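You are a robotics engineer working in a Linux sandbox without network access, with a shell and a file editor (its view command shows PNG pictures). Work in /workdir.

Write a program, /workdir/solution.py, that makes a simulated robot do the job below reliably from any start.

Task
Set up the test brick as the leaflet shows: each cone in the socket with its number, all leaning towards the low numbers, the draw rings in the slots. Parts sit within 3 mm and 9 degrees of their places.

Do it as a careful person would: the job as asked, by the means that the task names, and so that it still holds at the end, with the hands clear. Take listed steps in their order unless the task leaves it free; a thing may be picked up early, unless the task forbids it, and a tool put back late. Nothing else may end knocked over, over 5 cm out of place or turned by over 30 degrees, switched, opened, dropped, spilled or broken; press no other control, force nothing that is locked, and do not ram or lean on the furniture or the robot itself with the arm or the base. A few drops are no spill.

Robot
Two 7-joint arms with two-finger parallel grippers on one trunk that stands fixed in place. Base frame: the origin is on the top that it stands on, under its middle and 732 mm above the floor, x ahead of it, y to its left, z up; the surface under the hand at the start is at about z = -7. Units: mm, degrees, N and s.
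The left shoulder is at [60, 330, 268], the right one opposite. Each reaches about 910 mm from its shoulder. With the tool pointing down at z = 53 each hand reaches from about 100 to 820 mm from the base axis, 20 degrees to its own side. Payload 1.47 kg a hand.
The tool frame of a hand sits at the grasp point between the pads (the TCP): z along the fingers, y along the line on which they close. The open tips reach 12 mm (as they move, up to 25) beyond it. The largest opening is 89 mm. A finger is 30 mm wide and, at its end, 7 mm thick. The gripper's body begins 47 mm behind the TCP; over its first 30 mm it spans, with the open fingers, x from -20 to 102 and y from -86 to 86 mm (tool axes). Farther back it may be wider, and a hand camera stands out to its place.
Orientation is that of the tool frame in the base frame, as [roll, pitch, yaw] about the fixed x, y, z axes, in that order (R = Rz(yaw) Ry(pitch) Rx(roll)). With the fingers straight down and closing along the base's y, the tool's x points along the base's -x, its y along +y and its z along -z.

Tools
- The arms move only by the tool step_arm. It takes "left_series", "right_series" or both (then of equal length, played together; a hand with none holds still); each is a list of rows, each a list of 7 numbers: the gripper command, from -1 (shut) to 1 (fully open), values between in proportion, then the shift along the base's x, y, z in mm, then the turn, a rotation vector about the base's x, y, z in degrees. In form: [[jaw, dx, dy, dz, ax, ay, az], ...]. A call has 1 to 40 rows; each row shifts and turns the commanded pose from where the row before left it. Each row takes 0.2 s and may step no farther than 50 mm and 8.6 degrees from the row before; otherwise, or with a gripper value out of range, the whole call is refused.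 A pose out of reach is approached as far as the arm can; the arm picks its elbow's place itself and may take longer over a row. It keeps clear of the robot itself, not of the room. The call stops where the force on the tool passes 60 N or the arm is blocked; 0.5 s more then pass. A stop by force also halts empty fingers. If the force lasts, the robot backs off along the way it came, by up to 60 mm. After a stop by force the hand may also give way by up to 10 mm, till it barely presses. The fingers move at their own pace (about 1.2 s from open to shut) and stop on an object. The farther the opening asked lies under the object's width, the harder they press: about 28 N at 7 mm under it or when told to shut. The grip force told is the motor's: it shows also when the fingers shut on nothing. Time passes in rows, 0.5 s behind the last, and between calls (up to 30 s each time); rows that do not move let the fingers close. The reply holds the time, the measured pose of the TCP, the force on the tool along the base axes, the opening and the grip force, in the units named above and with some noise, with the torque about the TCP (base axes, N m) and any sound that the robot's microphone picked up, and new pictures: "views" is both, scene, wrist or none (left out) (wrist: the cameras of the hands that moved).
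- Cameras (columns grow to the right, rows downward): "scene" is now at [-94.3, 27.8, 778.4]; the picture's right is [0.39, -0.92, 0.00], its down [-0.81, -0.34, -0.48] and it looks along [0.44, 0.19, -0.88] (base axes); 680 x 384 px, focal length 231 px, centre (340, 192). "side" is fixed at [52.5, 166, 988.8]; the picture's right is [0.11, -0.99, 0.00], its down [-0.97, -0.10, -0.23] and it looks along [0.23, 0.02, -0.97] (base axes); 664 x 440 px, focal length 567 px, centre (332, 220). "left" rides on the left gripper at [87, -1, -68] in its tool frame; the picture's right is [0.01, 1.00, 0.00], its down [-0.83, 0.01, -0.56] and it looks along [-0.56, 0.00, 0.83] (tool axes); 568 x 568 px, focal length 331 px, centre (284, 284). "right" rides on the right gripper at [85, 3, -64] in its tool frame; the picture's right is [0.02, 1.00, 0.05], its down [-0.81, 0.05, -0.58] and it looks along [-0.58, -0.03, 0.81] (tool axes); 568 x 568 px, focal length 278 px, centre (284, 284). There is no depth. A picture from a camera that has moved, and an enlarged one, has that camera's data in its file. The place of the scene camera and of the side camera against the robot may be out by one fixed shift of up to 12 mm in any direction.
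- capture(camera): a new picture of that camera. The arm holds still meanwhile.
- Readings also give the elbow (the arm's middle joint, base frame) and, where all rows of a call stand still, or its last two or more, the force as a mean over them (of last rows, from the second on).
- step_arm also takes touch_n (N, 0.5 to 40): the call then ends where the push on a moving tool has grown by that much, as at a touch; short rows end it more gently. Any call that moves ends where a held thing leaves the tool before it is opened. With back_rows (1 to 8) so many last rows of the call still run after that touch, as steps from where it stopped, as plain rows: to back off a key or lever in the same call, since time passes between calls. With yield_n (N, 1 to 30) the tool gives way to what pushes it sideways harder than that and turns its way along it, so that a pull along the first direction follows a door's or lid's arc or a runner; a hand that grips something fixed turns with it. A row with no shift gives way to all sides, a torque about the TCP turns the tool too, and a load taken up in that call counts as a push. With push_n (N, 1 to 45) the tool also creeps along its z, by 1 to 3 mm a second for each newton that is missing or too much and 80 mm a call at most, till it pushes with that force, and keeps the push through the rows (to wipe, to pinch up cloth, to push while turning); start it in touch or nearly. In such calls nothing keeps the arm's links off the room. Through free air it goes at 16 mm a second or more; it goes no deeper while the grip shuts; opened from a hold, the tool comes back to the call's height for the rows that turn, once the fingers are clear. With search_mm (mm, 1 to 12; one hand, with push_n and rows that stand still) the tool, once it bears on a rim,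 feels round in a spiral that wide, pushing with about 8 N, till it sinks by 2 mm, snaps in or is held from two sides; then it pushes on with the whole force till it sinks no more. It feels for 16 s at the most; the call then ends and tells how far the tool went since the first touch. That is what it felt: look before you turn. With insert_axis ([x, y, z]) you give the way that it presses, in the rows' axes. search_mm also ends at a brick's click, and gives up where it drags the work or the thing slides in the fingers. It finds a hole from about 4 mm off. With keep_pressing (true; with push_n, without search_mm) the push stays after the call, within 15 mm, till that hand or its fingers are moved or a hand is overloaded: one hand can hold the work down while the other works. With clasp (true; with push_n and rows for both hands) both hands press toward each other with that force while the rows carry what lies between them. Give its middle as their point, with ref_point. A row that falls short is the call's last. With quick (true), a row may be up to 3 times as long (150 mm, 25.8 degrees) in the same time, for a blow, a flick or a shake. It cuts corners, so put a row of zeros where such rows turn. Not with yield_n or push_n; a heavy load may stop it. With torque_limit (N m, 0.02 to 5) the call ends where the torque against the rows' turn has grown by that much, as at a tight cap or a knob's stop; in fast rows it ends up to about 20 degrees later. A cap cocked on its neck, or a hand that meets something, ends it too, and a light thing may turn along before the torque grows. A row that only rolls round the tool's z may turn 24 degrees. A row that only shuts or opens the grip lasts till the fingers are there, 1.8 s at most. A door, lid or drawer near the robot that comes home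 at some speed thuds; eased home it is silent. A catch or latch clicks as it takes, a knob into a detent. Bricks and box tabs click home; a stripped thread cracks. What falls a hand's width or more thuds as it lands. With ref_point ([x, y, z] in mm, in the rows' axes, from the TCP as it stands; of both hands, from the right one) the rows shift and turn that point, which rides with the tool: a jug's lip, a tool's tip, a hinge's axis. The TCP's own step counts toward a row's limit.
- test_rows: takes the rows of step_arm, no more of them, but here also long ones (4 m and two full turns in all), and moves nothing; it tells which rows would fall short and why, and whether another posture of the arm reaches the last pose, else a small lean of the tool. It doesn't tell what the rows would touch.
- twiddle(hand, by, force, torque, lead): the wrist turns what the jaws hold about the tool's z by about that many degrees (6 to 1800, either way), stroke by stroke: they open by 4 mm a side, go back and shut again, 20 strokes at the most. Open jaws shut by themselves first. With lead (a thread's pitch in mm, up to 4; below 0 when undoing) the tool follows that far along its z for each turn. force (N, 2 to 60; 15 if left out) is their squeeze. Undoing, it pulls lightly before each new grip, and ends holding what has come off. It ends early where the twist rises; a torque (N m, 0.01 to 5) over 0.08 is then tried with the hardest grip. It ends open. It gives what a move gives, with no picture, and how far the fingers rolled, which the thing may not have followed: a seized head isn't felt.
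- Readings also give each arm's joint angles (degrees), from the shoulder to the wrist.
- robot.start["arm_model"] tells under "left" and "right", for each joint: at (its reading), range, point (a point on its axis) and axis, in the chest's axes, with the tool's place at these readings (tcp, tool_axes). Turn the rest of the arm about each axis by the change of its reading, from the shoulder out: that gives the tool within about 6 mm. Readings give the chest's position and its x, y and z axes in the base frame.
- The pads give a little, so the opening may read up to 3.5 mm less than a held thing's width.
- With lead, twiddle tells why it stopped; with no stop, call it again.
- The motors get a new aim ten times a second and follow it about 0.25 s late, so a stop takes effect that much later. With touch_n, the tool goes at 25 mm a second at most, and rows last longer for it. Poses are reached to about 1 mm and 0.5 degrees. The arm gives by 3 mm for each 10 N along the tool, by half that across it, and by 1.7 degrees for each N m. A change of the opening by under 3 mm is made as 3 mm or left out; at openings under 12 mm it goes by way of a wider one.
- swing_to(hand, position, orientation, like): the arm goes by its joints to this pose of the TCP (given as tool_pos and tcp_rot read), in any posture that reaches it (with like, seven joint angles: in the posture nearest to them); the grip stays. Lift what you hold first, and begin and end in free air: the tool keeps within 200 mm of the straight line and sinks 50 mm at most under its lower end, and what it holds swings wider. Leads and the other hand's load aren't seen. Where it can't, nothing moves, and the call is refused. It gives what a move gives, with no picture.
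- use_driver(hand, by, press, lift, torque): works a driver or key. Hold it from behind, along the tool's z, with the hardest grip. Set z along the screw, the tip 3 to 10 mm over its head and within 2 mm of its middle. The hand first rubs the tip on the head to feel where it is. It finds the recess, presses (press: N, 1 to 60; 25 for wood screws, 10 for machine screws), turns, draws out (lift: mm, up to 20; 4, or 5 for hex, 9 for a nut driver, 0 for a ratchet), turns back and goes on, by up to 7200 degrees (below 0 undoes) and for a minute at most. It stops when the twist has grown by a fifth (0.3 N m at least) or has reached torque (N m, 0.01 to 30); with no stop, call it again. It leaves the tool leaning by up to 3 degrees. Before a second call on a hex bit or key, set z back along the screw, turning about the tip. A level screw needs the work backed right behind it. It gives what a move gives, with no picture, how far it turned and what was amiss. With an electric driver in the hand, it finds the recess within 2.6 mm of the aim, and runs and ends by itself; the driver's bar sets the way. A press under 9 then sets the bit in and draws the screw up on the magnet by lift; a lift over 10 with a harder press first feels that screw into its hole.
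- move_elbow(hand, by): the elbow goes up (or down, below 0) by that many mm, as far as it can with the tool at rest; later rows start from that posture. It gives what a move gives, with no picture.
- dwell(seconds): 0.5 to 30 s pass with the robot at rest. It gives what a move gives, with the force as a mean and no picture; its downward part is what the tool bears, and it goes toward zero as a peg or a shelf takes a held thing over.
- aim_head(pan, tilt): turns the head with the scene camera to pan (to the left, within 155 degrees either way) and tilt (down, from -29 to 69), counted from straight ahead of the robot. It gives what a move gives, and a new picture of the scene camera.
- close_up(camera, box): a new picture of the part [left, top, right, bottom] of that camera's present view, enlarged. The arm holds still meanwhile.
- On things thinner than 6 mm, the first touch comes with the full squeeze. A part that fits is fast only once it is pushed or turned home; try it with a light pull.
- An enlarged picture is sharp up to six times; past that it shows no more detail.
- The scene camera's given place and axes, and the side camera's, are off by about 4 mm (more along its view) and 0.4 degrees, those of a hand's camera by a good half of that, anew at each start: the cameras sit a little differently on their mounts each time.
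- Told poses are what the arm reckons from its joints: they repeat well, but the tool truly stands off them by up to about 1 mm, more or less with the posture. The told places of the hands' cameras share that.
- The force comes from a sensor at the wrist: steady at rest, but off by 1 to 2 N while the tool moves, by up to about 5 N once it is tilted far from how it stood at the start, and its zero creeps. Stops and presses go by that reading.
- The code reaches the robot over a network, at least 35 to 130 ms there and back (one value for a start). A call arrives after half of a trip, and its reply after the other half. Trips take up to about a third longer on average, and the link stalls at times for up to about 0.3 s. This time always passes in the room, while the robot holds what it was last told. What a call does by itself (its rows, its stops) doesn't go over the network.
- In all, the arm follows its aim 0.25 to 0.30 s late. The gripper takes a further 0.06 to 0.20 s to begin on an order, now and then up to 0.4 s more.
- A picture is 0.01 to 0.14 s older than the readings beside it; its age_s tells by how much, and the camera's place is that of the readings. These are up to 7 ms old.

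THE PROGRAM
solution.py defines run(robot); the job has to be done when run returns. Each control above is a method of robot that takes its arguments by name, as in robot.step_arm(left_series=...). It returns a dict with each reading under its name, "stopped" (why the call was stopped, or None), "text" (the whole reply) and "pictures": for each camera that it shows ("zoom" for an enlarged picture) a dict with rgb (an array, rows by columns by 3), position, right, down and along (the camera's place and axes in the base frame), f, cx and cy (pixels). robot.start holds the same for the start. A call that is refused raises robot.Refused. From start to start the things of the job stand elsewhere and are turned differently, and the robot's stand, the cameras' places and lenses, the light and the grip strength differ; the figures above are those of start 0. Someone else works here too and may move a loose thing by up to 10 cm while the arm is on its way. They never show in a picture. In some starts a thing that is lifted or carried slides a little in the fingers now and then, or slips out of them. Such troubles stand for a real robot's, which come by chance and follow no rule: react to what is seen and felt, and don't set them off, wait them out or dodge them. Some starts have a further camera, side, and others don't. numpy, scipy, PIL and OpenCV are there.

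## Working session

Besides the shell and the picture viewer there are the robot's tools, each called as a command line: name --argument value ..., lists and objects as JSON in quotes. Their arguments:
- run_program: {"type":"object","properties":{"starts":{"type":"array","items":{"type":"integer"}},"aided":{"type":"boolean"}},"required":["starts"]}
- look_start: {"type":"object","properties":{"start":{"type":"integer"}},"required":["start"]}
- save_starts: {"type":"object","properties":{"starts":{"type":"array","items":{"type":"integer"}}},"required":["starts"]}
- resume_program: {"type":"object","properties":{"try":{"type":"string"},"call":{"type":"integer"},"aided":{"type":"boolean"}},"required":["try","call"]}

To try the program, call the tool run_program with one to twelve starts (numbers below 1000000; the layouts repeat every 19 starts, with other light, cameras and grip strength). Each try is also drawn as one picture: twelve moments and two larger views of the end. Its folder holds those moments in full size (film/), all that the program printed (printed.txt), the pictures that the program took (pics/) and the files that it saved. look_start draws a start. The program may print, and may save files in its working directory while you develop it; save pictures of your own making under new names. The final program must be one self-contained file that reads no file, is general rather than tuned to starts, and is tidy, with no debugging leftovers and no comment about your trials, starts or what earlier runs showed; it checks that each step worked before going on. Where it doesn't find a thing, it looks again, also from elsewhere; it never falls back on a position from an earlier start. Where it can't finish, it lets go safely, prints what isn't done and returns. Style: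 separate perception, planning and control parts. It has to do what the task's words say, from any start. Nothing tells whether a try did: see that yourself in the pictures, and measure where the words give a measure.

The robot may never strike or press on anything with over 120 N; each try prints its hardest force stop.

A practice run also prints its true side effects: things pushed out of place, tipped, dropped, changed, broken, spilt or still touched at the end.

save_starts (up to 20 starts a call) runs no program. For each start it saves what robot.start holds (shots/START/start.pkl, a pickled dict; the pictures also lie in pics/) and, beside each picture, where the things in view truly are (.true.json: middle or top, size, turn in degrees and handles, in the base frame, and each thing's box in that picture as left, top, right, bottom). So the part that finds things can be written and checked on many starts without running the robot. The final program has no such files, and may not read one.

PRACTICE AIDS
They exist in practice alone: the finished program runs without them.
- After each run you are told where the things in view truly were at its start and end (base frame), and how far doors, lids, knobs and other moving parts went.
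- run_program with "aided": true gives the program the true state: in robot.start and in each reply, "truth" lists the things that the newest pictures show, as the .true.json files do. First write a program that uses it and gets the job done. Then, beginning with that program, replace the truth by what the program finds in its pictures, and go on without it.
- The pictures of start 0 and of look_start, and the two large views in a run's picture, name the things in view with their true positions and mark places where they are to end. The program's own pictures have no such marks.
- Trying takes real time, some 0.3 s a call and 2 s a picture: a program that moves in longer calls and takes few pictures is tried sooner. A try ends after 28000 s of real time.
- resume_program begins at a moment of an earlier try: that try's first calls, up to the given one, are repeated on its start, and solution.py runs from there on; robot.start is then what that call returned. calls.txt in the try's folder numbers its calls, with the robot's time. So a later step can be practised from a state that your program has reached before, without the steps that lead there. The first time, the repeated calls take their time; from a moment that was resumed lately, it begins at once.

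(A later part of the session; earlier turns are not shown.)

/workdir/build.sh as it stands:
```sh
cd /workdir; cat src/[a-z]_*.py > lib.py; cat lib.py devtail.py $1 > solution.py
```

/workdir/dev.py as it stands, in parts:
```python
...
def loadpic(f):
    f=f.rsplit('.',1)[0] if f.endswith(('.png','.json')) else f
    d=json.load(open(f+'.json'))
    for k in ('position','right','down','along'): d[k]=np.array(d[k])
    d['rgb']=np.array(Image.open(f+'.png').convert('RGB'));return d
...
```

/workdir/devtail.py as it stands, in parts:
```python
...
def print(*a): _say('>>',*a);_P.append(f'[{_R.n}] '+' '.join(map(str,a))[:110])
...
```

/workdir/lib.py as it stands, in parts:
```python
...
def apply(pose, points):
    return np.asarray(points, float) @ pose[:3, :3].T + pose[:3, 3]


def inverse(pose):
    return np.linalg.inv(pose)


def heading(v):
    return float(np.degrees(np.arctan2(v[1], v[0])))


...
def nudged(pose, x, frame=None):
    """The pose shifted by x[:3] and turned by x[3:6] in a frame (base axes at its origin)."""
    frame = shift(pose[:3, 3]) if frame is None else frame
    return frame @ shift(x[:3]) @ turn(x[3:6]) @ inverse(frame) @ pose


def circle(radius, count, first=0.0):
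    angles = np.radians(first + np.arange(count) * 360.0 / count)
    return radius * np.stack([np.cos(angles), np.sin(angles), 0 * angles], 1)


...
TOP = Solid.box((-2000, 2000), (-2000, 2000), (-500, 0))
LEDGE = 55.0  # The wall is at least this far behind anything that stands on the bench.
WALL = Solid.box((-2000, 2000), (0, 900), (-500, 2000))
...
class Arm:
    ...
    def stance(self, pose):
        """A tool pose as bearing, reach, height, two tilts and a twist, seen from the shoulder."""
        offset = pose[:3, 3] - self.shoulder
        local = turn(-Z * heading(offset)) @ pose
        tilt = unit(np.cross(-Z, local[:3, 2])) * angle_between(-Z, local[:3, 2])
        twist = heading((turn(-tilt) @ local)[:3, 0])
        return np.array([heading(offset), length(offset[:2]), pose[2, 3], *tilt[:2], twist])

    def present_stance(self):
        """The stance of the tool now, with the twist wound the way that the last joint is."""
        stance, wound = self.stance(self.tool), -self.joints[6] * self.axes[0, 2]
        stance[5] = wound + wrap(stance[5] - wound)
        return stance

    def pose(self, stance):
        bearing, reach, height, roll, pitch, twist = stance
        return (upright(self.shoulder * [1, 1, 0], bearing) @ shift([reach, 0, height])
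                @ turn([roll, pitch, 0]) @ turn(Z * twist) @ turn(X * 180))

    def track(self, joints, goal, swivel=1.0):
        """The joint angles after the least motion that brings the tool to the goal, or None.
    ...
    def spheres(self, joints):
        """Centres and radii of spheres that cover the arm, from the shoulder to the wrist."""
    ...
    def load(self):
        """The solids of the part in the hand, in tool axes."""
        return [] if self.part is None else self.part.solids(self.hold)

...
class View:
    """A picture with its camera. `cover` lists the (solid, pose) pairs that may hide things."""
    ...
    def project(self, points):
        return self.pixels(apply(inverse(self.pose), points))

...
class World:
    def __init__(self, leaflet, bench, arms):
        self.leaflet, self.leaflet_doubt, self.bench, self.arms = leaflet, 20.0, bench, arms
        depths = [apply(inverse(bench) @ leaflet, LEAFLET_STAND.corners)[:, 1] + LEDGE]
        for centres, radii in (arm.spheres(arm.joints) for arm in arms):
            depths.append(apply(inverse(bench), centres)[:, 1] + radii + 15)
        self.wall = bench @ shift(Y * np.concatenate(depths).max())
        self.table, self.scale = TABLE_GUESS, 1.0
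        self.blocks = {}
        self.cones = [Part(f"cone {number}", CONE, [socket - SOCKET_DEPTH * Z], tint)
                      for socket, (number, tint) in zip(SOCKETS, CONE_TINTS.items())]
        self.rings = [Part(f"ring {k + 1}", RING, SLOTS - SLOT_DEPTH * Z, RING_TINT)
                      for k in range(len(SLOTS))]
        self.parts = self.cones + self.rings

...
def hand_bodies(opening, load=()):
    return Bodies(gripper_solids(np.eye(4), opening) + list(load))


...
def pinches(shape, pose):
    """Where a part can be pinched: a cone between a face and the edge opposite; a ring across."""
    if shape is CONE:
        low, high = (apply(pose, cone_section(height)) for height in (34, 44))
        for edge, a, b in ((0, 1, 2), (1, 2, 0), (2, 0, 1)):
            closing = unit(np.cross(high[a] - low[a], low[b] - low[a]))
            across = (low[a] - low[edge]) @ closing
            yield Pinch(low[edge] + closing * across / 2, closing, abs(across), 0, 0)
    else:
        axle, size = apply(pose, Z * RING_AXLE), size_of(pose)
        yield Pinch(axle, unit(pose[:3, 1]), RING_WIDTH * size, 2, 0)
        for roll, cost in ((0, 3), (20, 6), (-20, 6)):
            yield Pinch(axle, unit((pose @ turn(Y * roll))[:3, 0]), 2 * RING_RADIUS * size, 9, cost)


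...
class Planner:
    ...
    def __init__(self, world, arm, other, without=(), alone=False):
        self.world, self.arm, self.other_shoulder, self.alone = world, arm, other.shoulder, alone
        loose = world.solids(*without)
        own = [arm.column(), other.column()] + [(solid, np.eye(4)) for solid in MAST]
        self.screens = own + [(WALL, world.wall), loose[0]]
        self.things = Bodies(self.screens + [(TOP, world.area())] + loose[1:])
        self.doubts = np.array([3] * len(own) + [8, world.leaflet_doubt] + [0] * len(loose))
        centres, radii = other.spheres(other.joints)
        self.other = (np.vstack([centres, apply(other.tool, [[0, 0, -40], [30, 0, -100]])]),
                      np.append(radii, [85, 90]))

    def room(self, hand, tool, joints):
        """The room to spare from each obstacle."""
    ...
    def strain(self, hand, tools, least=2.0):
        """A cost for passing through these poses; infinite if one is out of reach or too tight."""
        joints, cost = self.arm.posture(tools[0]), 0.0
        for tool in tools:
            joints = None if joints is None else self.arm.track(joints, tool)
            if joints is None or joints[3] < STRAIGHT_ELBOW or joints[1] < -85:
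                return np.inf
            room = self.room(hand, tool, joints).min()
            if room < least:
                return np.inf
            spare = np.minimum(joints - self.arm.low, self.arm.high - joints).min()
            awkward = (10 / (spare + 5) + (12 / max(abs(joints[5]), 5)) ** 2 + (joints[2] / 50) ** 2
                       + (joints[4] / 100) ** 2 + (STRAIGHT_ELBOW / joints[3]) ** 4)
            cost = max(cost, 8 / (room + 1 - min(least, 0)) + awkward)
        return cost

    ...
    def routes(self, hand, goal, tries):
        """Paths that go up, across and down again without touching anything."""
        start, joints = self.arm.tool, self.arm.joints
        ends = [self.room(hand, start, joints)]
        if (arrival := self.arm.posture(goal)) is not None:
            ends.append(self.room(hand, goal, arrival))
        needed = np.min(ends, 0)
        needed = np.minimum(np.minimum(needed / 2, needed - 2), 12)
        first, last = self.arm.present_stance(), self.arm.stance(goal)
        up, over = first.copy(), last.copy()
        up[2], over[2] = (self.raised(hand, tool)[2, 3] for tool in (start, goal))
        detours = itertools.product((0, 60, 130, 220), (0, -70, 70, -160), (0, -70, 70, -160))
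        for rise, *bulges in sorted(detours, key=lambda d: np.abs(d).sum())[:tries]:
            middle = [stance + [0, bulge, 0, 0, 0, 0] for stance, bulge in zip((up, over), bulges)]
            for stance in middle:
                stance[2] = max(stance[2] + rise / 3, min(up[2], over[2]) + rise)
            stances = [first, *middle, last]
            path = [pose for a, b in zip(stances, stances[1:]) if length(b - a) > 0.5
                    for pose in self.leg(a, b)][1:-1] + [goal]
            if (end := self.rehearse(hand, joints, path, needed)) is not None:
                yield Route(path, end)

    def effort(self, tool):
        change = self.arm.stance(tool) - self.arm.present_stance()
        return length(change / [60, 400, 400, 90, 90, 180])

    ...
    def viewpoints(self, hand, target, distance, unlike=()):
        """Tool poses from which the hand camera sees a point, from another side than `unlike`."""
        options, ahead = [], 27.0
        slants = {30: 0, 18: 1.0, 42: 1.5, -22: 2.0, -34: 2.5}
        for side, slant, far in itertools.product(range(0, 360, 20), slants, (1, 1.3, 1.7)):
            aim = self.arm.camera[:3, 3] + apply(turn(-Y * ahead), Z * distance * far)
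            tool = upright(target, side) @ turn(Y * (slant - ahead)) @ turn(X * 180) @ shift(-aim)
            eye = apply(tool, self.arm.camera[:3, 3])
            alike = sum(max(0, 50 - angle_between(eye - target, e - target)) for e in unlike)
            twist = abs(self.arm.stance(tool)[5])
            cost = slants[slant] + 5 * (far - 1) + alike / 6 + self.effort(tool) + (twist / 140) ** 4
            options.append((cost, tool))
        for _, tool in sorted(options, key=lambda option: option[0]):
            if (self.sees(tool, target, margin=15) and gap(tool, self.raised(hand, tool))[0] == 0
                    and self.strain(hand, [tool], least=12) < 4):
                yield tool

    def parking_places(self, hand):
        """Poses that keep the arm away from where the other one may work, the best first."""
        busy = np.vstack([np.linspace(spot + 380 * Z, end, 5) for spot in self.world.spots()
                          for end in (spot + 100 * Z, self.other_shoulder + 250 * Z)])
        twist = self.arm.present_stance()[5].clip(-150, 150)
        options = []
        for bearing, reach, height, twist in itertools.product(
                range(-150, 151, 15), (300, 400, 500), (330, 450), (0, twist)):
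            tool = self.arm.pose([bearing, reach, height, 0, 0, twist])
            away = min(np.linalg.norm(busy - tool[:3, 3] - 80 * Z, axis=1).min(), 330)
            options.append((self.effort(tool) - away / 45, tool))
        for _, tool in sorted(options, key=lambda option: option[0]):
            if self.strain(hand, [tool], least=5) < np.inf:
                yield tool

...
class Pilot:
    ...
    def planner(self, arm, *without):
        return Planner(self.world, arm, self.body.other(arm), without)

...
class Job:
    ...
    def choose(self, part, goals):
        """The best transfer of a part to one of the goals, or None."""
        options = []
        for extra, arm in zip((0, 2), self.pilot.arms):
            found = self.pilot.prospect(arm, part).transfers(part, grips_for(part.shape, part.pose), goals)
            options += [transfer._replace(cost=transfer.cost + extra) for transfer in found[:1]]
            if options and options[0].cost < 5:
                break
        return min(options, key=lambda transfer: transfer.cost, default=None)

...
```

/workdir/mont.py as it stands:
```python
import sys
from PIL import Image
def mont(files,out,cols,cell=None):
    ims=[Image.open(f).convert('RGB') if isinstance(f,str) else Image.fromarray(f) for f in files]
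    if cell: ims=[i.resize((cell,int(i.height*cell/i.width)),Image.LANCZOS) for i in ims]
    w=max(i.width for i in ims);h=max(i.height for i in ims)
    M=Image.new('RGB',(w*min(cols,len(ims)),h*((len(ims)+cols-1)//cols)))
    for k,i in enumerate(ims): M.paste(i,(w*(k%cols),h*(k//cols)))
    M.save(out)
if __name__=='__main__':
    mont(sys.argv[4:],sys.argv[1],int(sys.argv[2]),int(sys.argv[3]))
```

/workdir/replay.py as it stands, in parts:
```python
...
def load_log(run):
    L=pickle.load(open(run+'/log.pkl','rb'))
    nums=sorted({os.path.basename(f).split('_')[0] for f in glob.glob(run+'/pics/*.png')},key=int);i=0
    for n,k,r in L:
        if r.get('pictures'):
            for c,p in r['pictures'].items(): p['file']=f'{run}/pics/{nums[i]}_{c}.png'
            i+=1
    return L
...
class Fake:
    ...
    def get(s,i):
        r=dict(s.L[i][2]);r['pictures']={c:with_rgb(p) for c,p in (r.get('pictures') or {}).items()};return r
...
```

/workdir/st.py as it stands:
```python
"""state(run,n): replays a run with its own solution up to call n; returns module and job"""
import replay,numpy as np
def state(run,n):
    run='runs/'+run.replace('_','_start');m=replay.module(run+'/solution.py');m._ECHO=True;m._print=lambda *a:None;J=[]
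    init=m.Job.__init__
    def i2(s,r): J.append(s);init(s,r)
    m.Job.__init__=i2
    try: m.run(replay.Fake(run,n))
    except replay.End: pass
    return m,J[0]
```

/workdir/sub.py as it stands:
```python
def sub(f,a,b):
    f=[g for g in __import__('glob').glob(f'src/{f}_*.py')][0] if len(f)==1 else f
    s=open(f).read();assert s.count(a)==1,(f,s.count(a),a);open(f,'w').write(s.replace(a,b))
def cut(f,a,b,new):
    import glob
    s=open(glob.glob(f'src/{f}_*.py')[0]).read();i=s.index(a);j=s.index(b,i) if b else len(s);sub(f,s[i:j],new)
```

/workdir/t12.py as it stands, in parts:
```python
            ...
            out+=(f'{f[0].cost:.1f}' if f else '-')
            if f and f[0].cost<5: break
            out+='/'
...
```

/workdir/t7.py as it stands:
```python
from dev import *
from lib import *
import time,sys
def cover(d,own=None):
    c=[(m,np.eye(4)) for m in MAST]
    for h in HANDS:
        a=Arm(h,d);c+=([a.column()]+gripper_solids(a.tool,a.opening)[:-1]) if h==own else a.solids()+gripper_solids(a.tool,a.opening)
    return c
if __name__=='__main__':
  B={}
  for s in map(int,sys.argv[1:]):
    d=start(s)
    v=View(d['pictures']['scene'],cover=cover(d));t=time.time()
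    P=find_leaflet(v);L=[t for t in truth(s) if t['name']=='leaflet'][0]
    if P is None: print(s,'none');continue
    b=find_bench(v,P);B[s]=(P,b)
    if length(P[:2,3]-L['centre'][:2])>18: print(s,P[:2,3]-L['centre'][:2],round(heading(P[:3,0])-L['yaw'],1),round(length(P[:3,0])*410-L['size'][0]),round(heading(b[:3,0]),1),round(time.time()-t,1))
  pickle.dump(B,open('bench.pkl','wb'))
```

View /workdir/runs/012_start32/film.png

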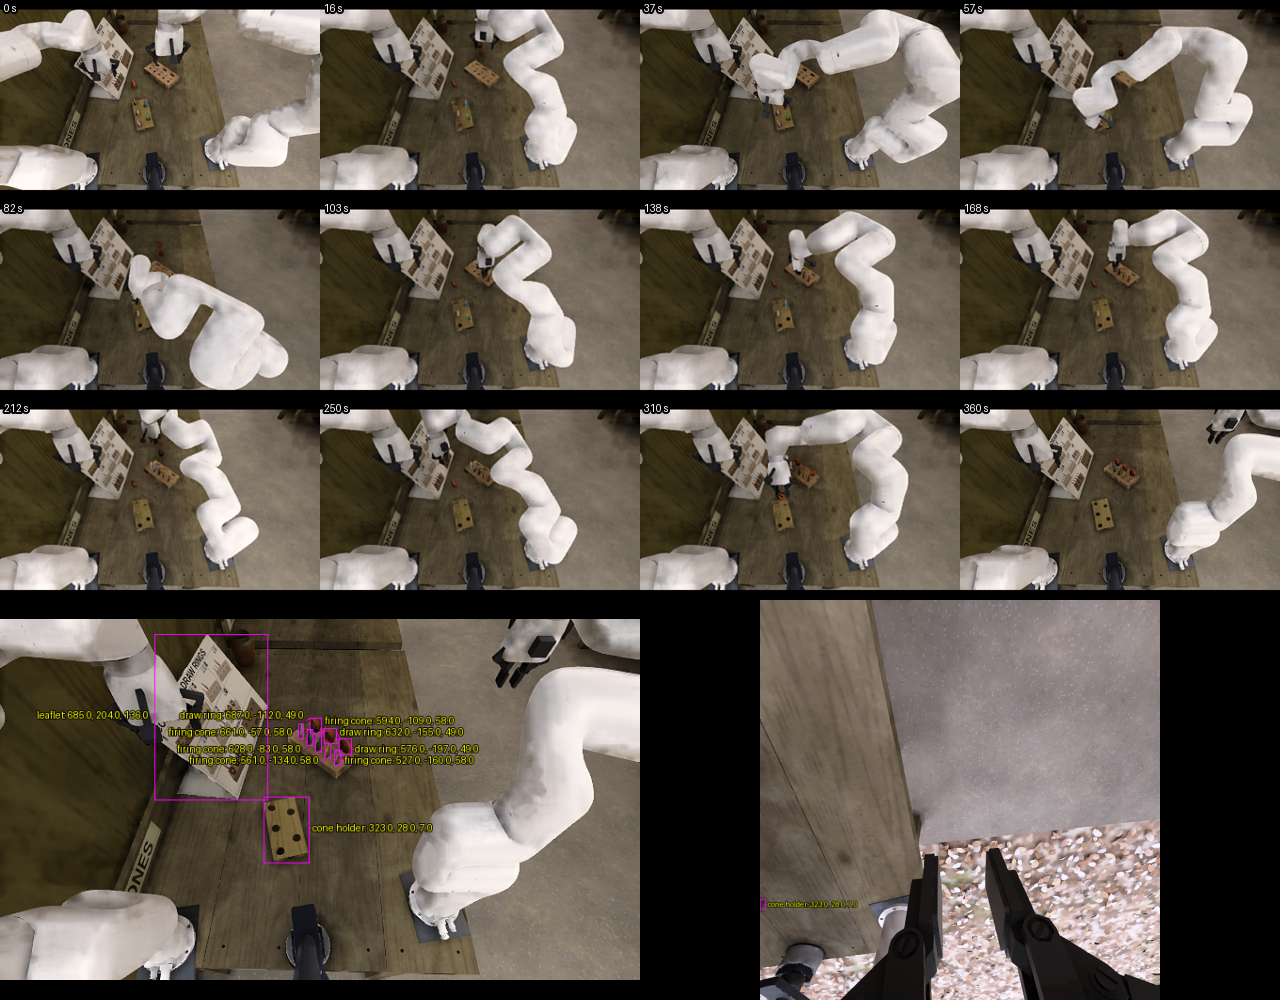

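```bash
cd /workdir && cat > t26.py <<'EOF'
from st import *
m,j=state('012_32',3);globals().update({k:v for k,v in vars(m).items() if k[0]!='_' and k!='print'})
L=replay.load_log('runs/012_start32')
a=j.body.arms[0];w=j.world;P=j.pilot.planner(a);h=hand_bodies(a.opening,a.load())
print([l[0] for l in L[3:8]]);print(L[5][2]['text'][:700])
print('wall',w.wall[:3,3],heading(w.wall[:3,0]),'leaflet',w.leaflet[:3,3],heading(w.leaflet[:3,0]))
def depth(J): c,r=a.spheres(J);d=apply(inverse(w.wall),c)[:,1]+r;return round(d.max()),d.argmax(),c[d.argmax()]
print('start',a.joints,a.present_stance(),depth(a.joints))
T=a.tool;J=a.joints
for r in L[5][1]['left_series']:
    T=nudged(T,np.array(r[1:]));J=a.track(J,T);print(J,a.stance(T),depth(J))
print('real',depth(np.array(L[5][2]['left_joint angles'])))
EOF
python t26.py
```

```text
['close_up', 'test_rows', 'step_arm', 'test_rows', 'step_arm']
t: 7.5
left_tool_pos: [389.7, 218.0, 355.1]
left_tcp_rot: [-179.8, 0.2, -172.5]
left_ft_force: [0.1, -0.1, -0.2]
left_moment: [0.02, 0.01, -0.01]
left_opening: 88.8
left_grasp_force: 0.0
left_joint angles: [12.7, -25.3, 4.6, 120.4, 2.1, 84.6, -155.8]
left_elbow: [-17.0, 343.1, 555.1]
right_tool_pos: [374.7, -113.7, 353.5]
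right_tcp_rot: [180.0, 0.0, -179.9]
right_ft_force: [-0.1, 0.1, 0.1]
right_moment: [-0.01, -0.01, 0.0]
right_opening: 88.8
right_grasp_force: 0.1
right_joint angles: [53.3, -19.4, -15.4, 115.1, -5.1, 83.6, -140.8]
right_elbow: [42.0, -378.1, 561.1]
left joints allow a turn about the tool's z of: [20.0, -360.0]
the left forearm leant on something, up to 32 N
chest position: 
wall [722.1 381.7  -5.1] -10.191172748707725 leaflet [689.7 201.1  -5.1] -16.19117274870773
start [  21.4  -14.7    1.1  127.6    0.3   67.1 -157.6] [ -22.5  398.1  256.    -0.    -0.  -157.4] (-32, np.int64(24), array([ 68. , 411.6, 565.2]))
[  20.6  -18.7    0.6  125.9    0.2   72.8 -156.3] [ -21.3  381.8  288.3    0.     0.  -156.2] (-28, np.int64(24), array([ 47. , 419.8, 562.6]))
[  19.9  -22.1    0.1  123.5    0.1   78.6 -155. ] [ -20.   365.4  320.7    0.     0.  -154.9] (-25, np.int64(24), array([ 29.1, 426. , 559.3]))
[  19.1  -24.8   -0.3  120.4   -0.1   84.4 -153.6] [ -18.8  349.1  353.     0.     0.  -153.7] (-23, np.int64(24), array([ 14.5, 430.6, 555.9]))
[  18.3  -26.8   -0.6  116.6   -0.3   90.3 -152.2] [ -17.5  332.7  385.3    0.     0.  -152.5] (-22, np.int64(24), array([  3.3, 433.5, 552.8]))
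[  17.6  -28.2   -0.9  112.1   -0.4   96.1 -150.8] [ -16.3  316.4  417.7    0.     0.  -151.2] (-22, np.int64(24), array([ -4.6, 435.1, 550.6]))
[  16.8  -28.8   -1.1  106.8   -0.5  101.9 -149.3] [ -15.  300.  450.    0.    0. -150.] (-23, np.int64(24), array([ -9.2, 435.4, 549.4]))
real (-35, np.int64(24), array([  6. , 419.5, 558. ]))
```

```bash
cd /workdir && ls runs/012_start32/pics/000*png; python - <<'EOF'
from dev import *
mont([np.uint8(255*(loadpic(f)['rgb']/255)**.6) for f in sorted(glob.glob('runs/012_start32/pics/000*png'))],'v/a.png',2,600)
EOF
```

```text
runs/012_start32/pics/000_left.png
runs/012_start32/pics/000_right.png
runs/012_start32/pics/000_scene.png
runs/012_start32/pics/000_side.png
```

View /workdir/v/a.png

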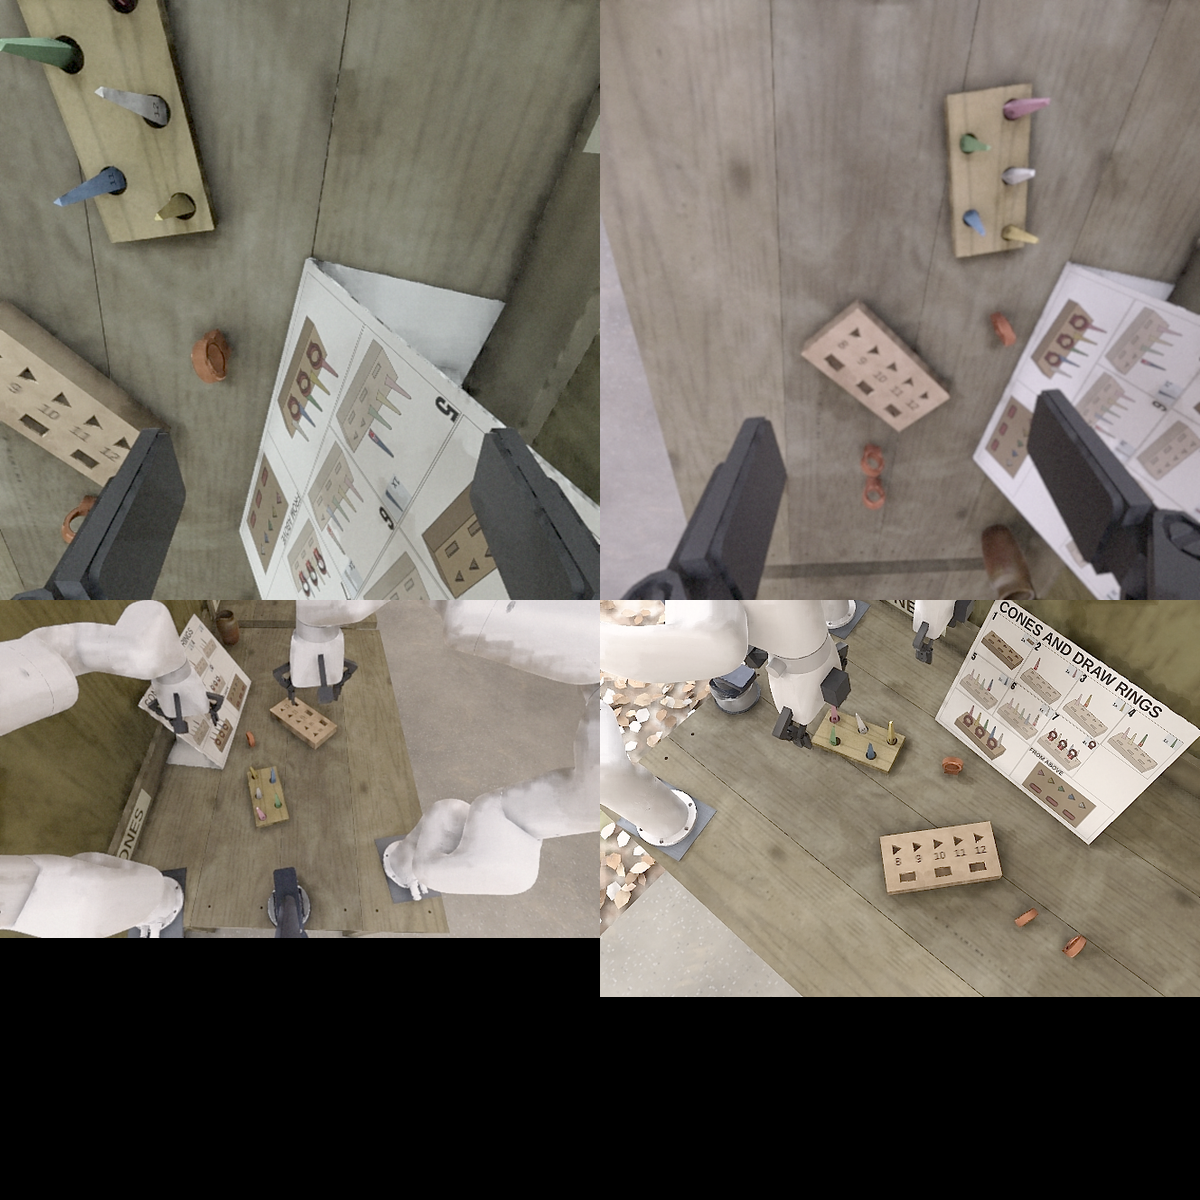

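```bash
cd /workdir && cat > t28.py <<'EOF'
from st import *;from dev import *
m,j=state('012_32',3);globals().update({k:v for k,v in vars(m).items() if k[0]!='_' and k!='print'})
w=j.world;ims=[]
for n in ('000_left','000_scene'):
    p=loadpic(f'runs/012_start32/pics/{n}.png');v=View(p);k=2 if 'scene' in n else 1;im=cv2.resize(np.uint8(255*(p['rgb']/255)**.5),None,fx=k,fy=k,interpolation=cv2.INTER_CUBIC)
    for y,z,c in ((-55,3,(0,255,255)),(-55,63,(255,0,255)),(0,63,(255,0,0)),(-300,3,(0,255,255))):
        P=apply(w.wall,np.linspace([-900,y,z],[400,y,z],130))
        for u in v.project(P)*k: cv2.circle(im,(int(u[0]),int(u[1])),1,c,-1)
    ims.append(im[:,:768])
mont(ims,'v/a.png',2,640)
EOF
python t28.py; grep -l "leant on" runs/*/calls.txt; python - <<'EOF'
import pickle,glob
for f in sorted(glob.glob('runs/0[01][0-9]*/log.pkl')):
    if f<'runs/007': continue
    for i,l in enumerate(pickle.load(open(f,'rb'))):
        for t in l[2].get('text','').split('\n'):
            if 'leant' in t or 'blocked' in t or 'touch' in t and 'since the first' not in t and 'as was asked' not in t: print(f,i,t[:150])
EOF
```

```text
runs/012_start32/log.pkl 5 the left forearm leant on something, up to 32 N
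runs/012_start32/log.pkl 5 stopped in row 5 (left hand): the arm was blocked (forearm on something outside); the commanded pose is now the measured one
```

View /workdir/v/a.png

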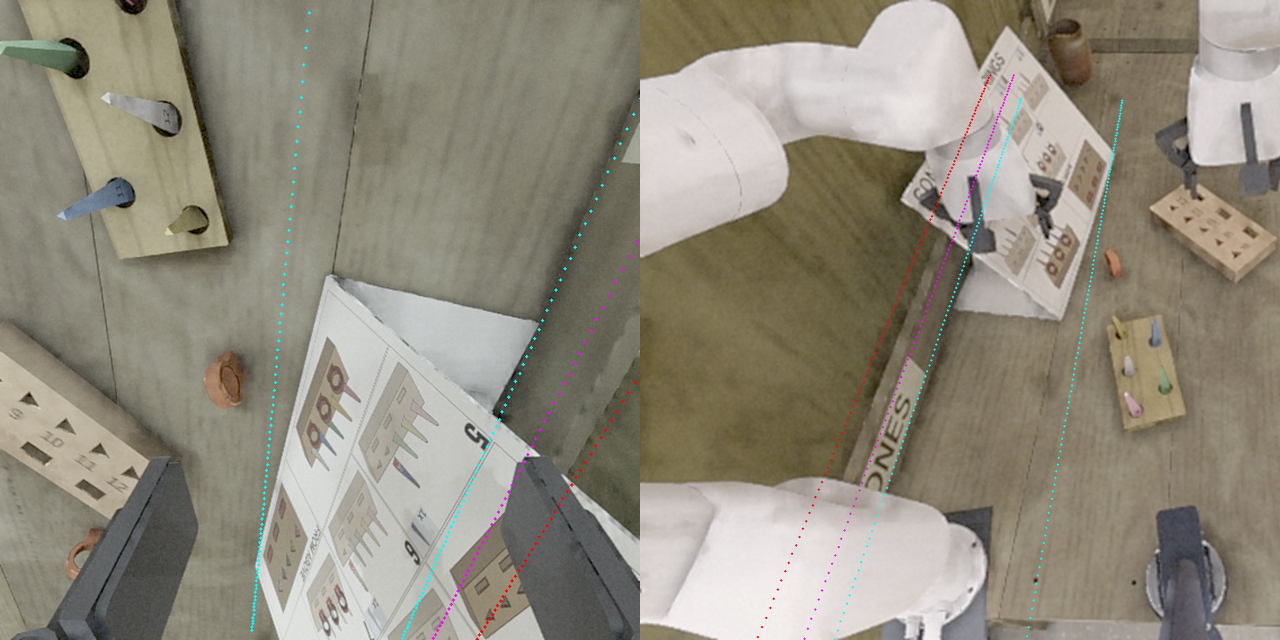

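```bash
cd /workdir && cat > e7.py <<'EOF'
from sub import *
sub('b','LEDGE = 55.0','LEDGE = 20.0')
sub('e','[:, 1] + radii + 15)','[:, 1] + radii)')
sub('f','[8, world.leaflet_doubt]','[15, 20]')
sub('e','self.leaflet, self.leaflet_doubt, self.bench, self.arms = leaflet, 20.0, bench, arms','self.leaflet, self.bench, self.arms = leaflet, bench, arms')
sub('f','needed = np.minimum(np.minimum(needed / 2, needed - 2), 12)','needed = np.minimum(np.minimum(needed / 2, needed - 1), 12)')
sub('f','''        for _, tool in sorted(options, key=lambda option: option[0]):
            if self.strain(hand, [tool], least=5) < np.inf:''','''        least = np.minimum(5, self.room(hand, self.arm.tool, self.arm.joints) + 8)
        for _, tool in sorted(options, key=lambda option: option[0]):
            if self.strain(hand, [tool], least) < np.inf:''')
sub('f','''            room = self.room(hand, tool, joints).min()
            if room < least:
                return np.inf
''','''            room = self.room(hand, tool, joints)
            if np.any(room < least):
                return np.inf
''')
sub('f','8 / (room + 1 - min(least, 0))','8 / (max(room.min(), 0) + 1)')
sub('f','RING_WIDTH * size, 2, 0)','RING_WIDTH * size, 8, 0)')
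EOF
python e7.py; sh build.sh; export OMP_NUM_THREADS=1; (python t12.py $(seq 0 2 18) > a.txt 2>&1 & python t12.py $(seq 1 2 18) 32 > b.txt 2>&1; wait); cat a.txt b.txt | sort -n | sed 's/  */ /g'
```

```text
 0 l wall[676, 558] park [ 15. 500. 450.] park [ 60. 500. 450.] 3.2 4.2 4.2 3.8 3.9 3.7 3.9 6.8/11.7/ 10s
 1 r wall[723, 155] park [-45. 500. 450.] park [-60. 300. 330.] 9.5/2.5 9.8/3.4 -/3.3 3.8 3.8 3.4 3.3 4.4 11s
 2 l wall[707, 199] park [ 30. 300. 450.] park [ 45. 400. 330.] 2.7 3.3 3.0 3.3 2.6 6.0/-/ 3.1 3.4 9s
 3 l wall[743, 254] park [ 15. 300. 450.] park [ 45. 400. 330.] 2.7 3.3 3.0 3.1 2.9 4.0 5.5/-/ 3.3 8s
 4 r wall[700, 158] park [-45. 500. 450.] park [-60. 400. 330.] 6.5/3.0 4.3 6.2/5.1/ 3.5 4.3 5.3/-/ 2.7 3.2 8s
 5 l wall[669, 712] park [ 15. 500. 330.] park [105. 500. 330.] 5.2/-/ 3.6 3.5 4.3 3.6 5.1/2.8 5.5/8.9/ 6.0/8.6/ 14s
 6 r wall[780, 224] park [-30. 500. 450.] park [-30. 500. 330.] 2.6 3.5 3.7 3.5 3.5 3.4 2.9 4.6 8s
 7 l wall[637, 676] park [ 0. 500. 330.] park [ 90. 500. 330.] 3.1 3.2 3.9 3.4 3.2 7.0/-/ 3.4 3.9 9s
 8 r wall[717, 629] park [-15. 500. 330.] park [-60. 400. 450.] 3.8 3.8 3.7 4.1 3.7 3.4 4.0 4.0 7s
 9 l wall[705, 250] park [ 30. 300. 450.] park [ 60. 400. 330.] 3.9 4.3 3.8 3.4 3.6 7.0/4.0 7.0/21.5/ 4.0 10s
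10 r wall[693, 669] park [-15. 500. 330.] park [-60. 500. 330.] 3.2 3.6 4.3 3.7 4.1 5.7/11.9/ 4.4 9.1/-/ 9s
11 l wall[721, 723] park [ 0. 500. 330.] park [ 75. 500. 330.] 2.5 3.7 3.1 3.8 3.0 4.2 3.8 3.9 8s
12 r wall[750, 235] park [-30. 500. 450.] park [-45. 500. 450.] 3.1 3.4 3.6 3.4 3.7 3.2 3.4 3.2 7s
13 r wall[783, 132] park [-15. 500. 450.] park [-15. 300. 450.] 2.6 3.1 3.0 3.2 2.8 5.7/6.0/ 5.4/-/ -/-/ 9s
14 l wall[698, 261] park [ 30. 400. 450.] park [ 75. 400. 330.] 2.8 3.6 3.7 3.6 3.8 5.1/5.0 5.4/4.6 6.9/-/ 10s
15 r wall[716, 146] park [-45. 500. 450.] park [-30. 500. 330.] 5.8/2.7 5.2/3.6 4.6 3.7 3.6 3.6 4.9 2.9 8s
16 l wall[757, 252] park [ 30. 500. 450.] park [ 30. 400. 450.] 2.3 3.9 3.7 2.8 3.3 4.8 4.0 3.7 7s
17 r wall[762, 124] park [-30. 500. 450.] park [-30. 300. 450.] 4.1 4.5 5.0 5.6/2.7 4.2 2.5 2.8 2.8 7s
18 l wall[751, 375] park [ 15. 400. 450.] park [ 75. 400. 330.] 2.1 3.1 3.6 3.8 3.6 3.6 19.5/5.1/ 6.0/-/ 9s
32 r wall[785, 135] park [-15. 500. 450.] park [-15. 300. 450.] 2.6 3.1 3.4 2.9 2.8 5.7/5.9/ 5.3/-/ -/-/ 9s
```

```bash
cd /workdir && cat > e8.py <<'EOF'
from sub import *
cut('f','        for bearing, reach, height, twist in itertools.product(','        least = np.minimum(5','''        stretches = [*itertools.product((300, 400, 500), (330, 450), (0,)), (600, 520, -45), (700, 450, -45)]
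        for bearing, (reach, height, pitch), twist in itertools.product(
                range(-150, 151, 5), stretches, (0, twist)):
            tool = self.arm.pose([bearing, reach, height, 0, pitch, twist])
            palm, wrist = apply(tool, [-60 * Z, -250 * Z])
            limb = np.array([palm, wrist, (wrist + self.arm.shoulder + 290 * Z) / 2])
            away = np.linalg.norm(busy[:, None] - limb, axis=2).min(0).clip(0, 330)
            options.append((self.effort(tool) - (away.min() + away.mean()) / 60, tool))
''')
sub('h','zip((0, 2), self.pilot.arms)','zip((0, 4), self.pilot.arms)')
sub('h','options[0].cost < 5:','options[0].cost < 7:')
EOF
python e8.py; sh build.sh; sed -i 's/f\[0\].cost<5/f[0].cost<7/' t12.py; export OMP_NUM_THREADS=1; (python t12.py $(seq 0 2 18) > a.txt 2>&1 & python t12.py $(seq 1 2 18) 32 > b.txt 2>&1; wait); cat a.txt b.txt | sort -n | sed 's/  */ /g'
```

```text
 0 l wall[676, 558] park [ 10. 500. 330.] park [ 75. 500. 450.] 3.2 4.2 4.2 3.8 3.9 3.7 4.0 6.9 9s
 1 r wall[723, 155] park [-35. 500. 450.] park [-50. 400. 450.] 4.8 4.2 4.2 3.5 3.8 3.4 3.2 2.8 10s
 2 l wall[707, 199] park [ 25. 300. 450.] park [ 45. 400. 330.] 2.7 3.3 3.0 3.3 2.6 6.0 3.3 3.5 10s
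 3 l wall[743, 254] park [ 10. 300. 450.] park [ 50. 500. 450.] 2.8 3.3 3.0 3.1 2.9 4.1 5.6 3.5 8s
 4 r wall[700, 158] park [-40. 500. 450.] park [-55. 500. 450.] 3.7 3.9 6.2 3.5 4.3 5.4 3.2 3.3 8s
 5 l wall[669, 712] park [ 0. 500. 450.] park [125. 500. 330.] 5.3 3.6 3.6 4.3 3.7 5.2 5.6 5.7 9s
 6 r wall[780, 224] park [-20. 600. 520.] park [-30. 500. 450.] 2.3 3.5 3.7 3.5 3.5 3.4 2.9 4.6 10s
 7 l wall[637, 676] park [ 0. 500. 330.] park [100. 400. 450.] 3.2 3.3 4.0 3.4 3.3 7.0/-/ 3.5 4.0 9s
 8 r wall[717, 629] park [ 20. 500. 450.] park [-50. 500. 450.] 4.3 3.8 3.6 4.0 3.9 3.4 4.0 4.0 7s
 9 l wall[705, 250] park [ 20. 300. 450.] park [ 55. 400. 450.] 3.9 4.4 3.9 3.4 3.6 7.0 7.0 4.0 8s
10 r wall[693, 669] park [ 5. 500. 450.] park [-75. 500. 450.] 3.6 3.7 4.4 3.8 4.2 5.8 4.2 9.2/-/ 7s
11 l wall[721, 723] park [ 10. 500. 330.] park [ 85. 500. 450.] 2.6 3.8 3.2 3.9 3.1 4.2 3.9 3.9 8s
12 r wall[750, 235] NOPARK park [-50. 500. 450.] 3.2 4.0 3.6 3.4 4.0 3.4 3.4 3.2 7s
13 r wall[783, 132] park [-105. 400. 450.] park [-20. 300. 330.] 2.6 3.1 3.0 3.2 2.7 2.8 5.3 14.8/-/ 8s
14 l wall[698, 261] park [ 20. 300. 450.] park [ 70. 400. 450.] 2.9 3.6 3.8 3.7 3.8 5.1 5.5 7.1/-/ 8s
15 r wall[716, 146] park [-40. 500. 450.] park [-60. 400. 450.] 3.7 5.3 4.9 3.7 3.8 3.7 5.0 3.1 8s
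16 l wall[757, 252] park [ 25. 600. 520.] park [ 30. 400. 450.] 2.3 3.9 3.7 2.8 3.3 4.8 4.0 3.7 8s
17 r wall[762, 124] park [-25. 500. 450.] park [-30. 300. 450.] 4.1 4.5 3.5 4.1 4.0 2.5 2.8 2.8 7s
18 l wall[751, 375] park [ 20. 500. 450.] park [ 75. 500. 450.] 2.2 3.2 3.7 3.9 3.6 3.6 -/5.1 6.0 8s
32 r wall[785, 135] park [-15. 500. 450.] park [-20. 300. 450.] 2.6 3.2 3.4 2.9 2.8 5.7 5.6 -/-/ 8s
```

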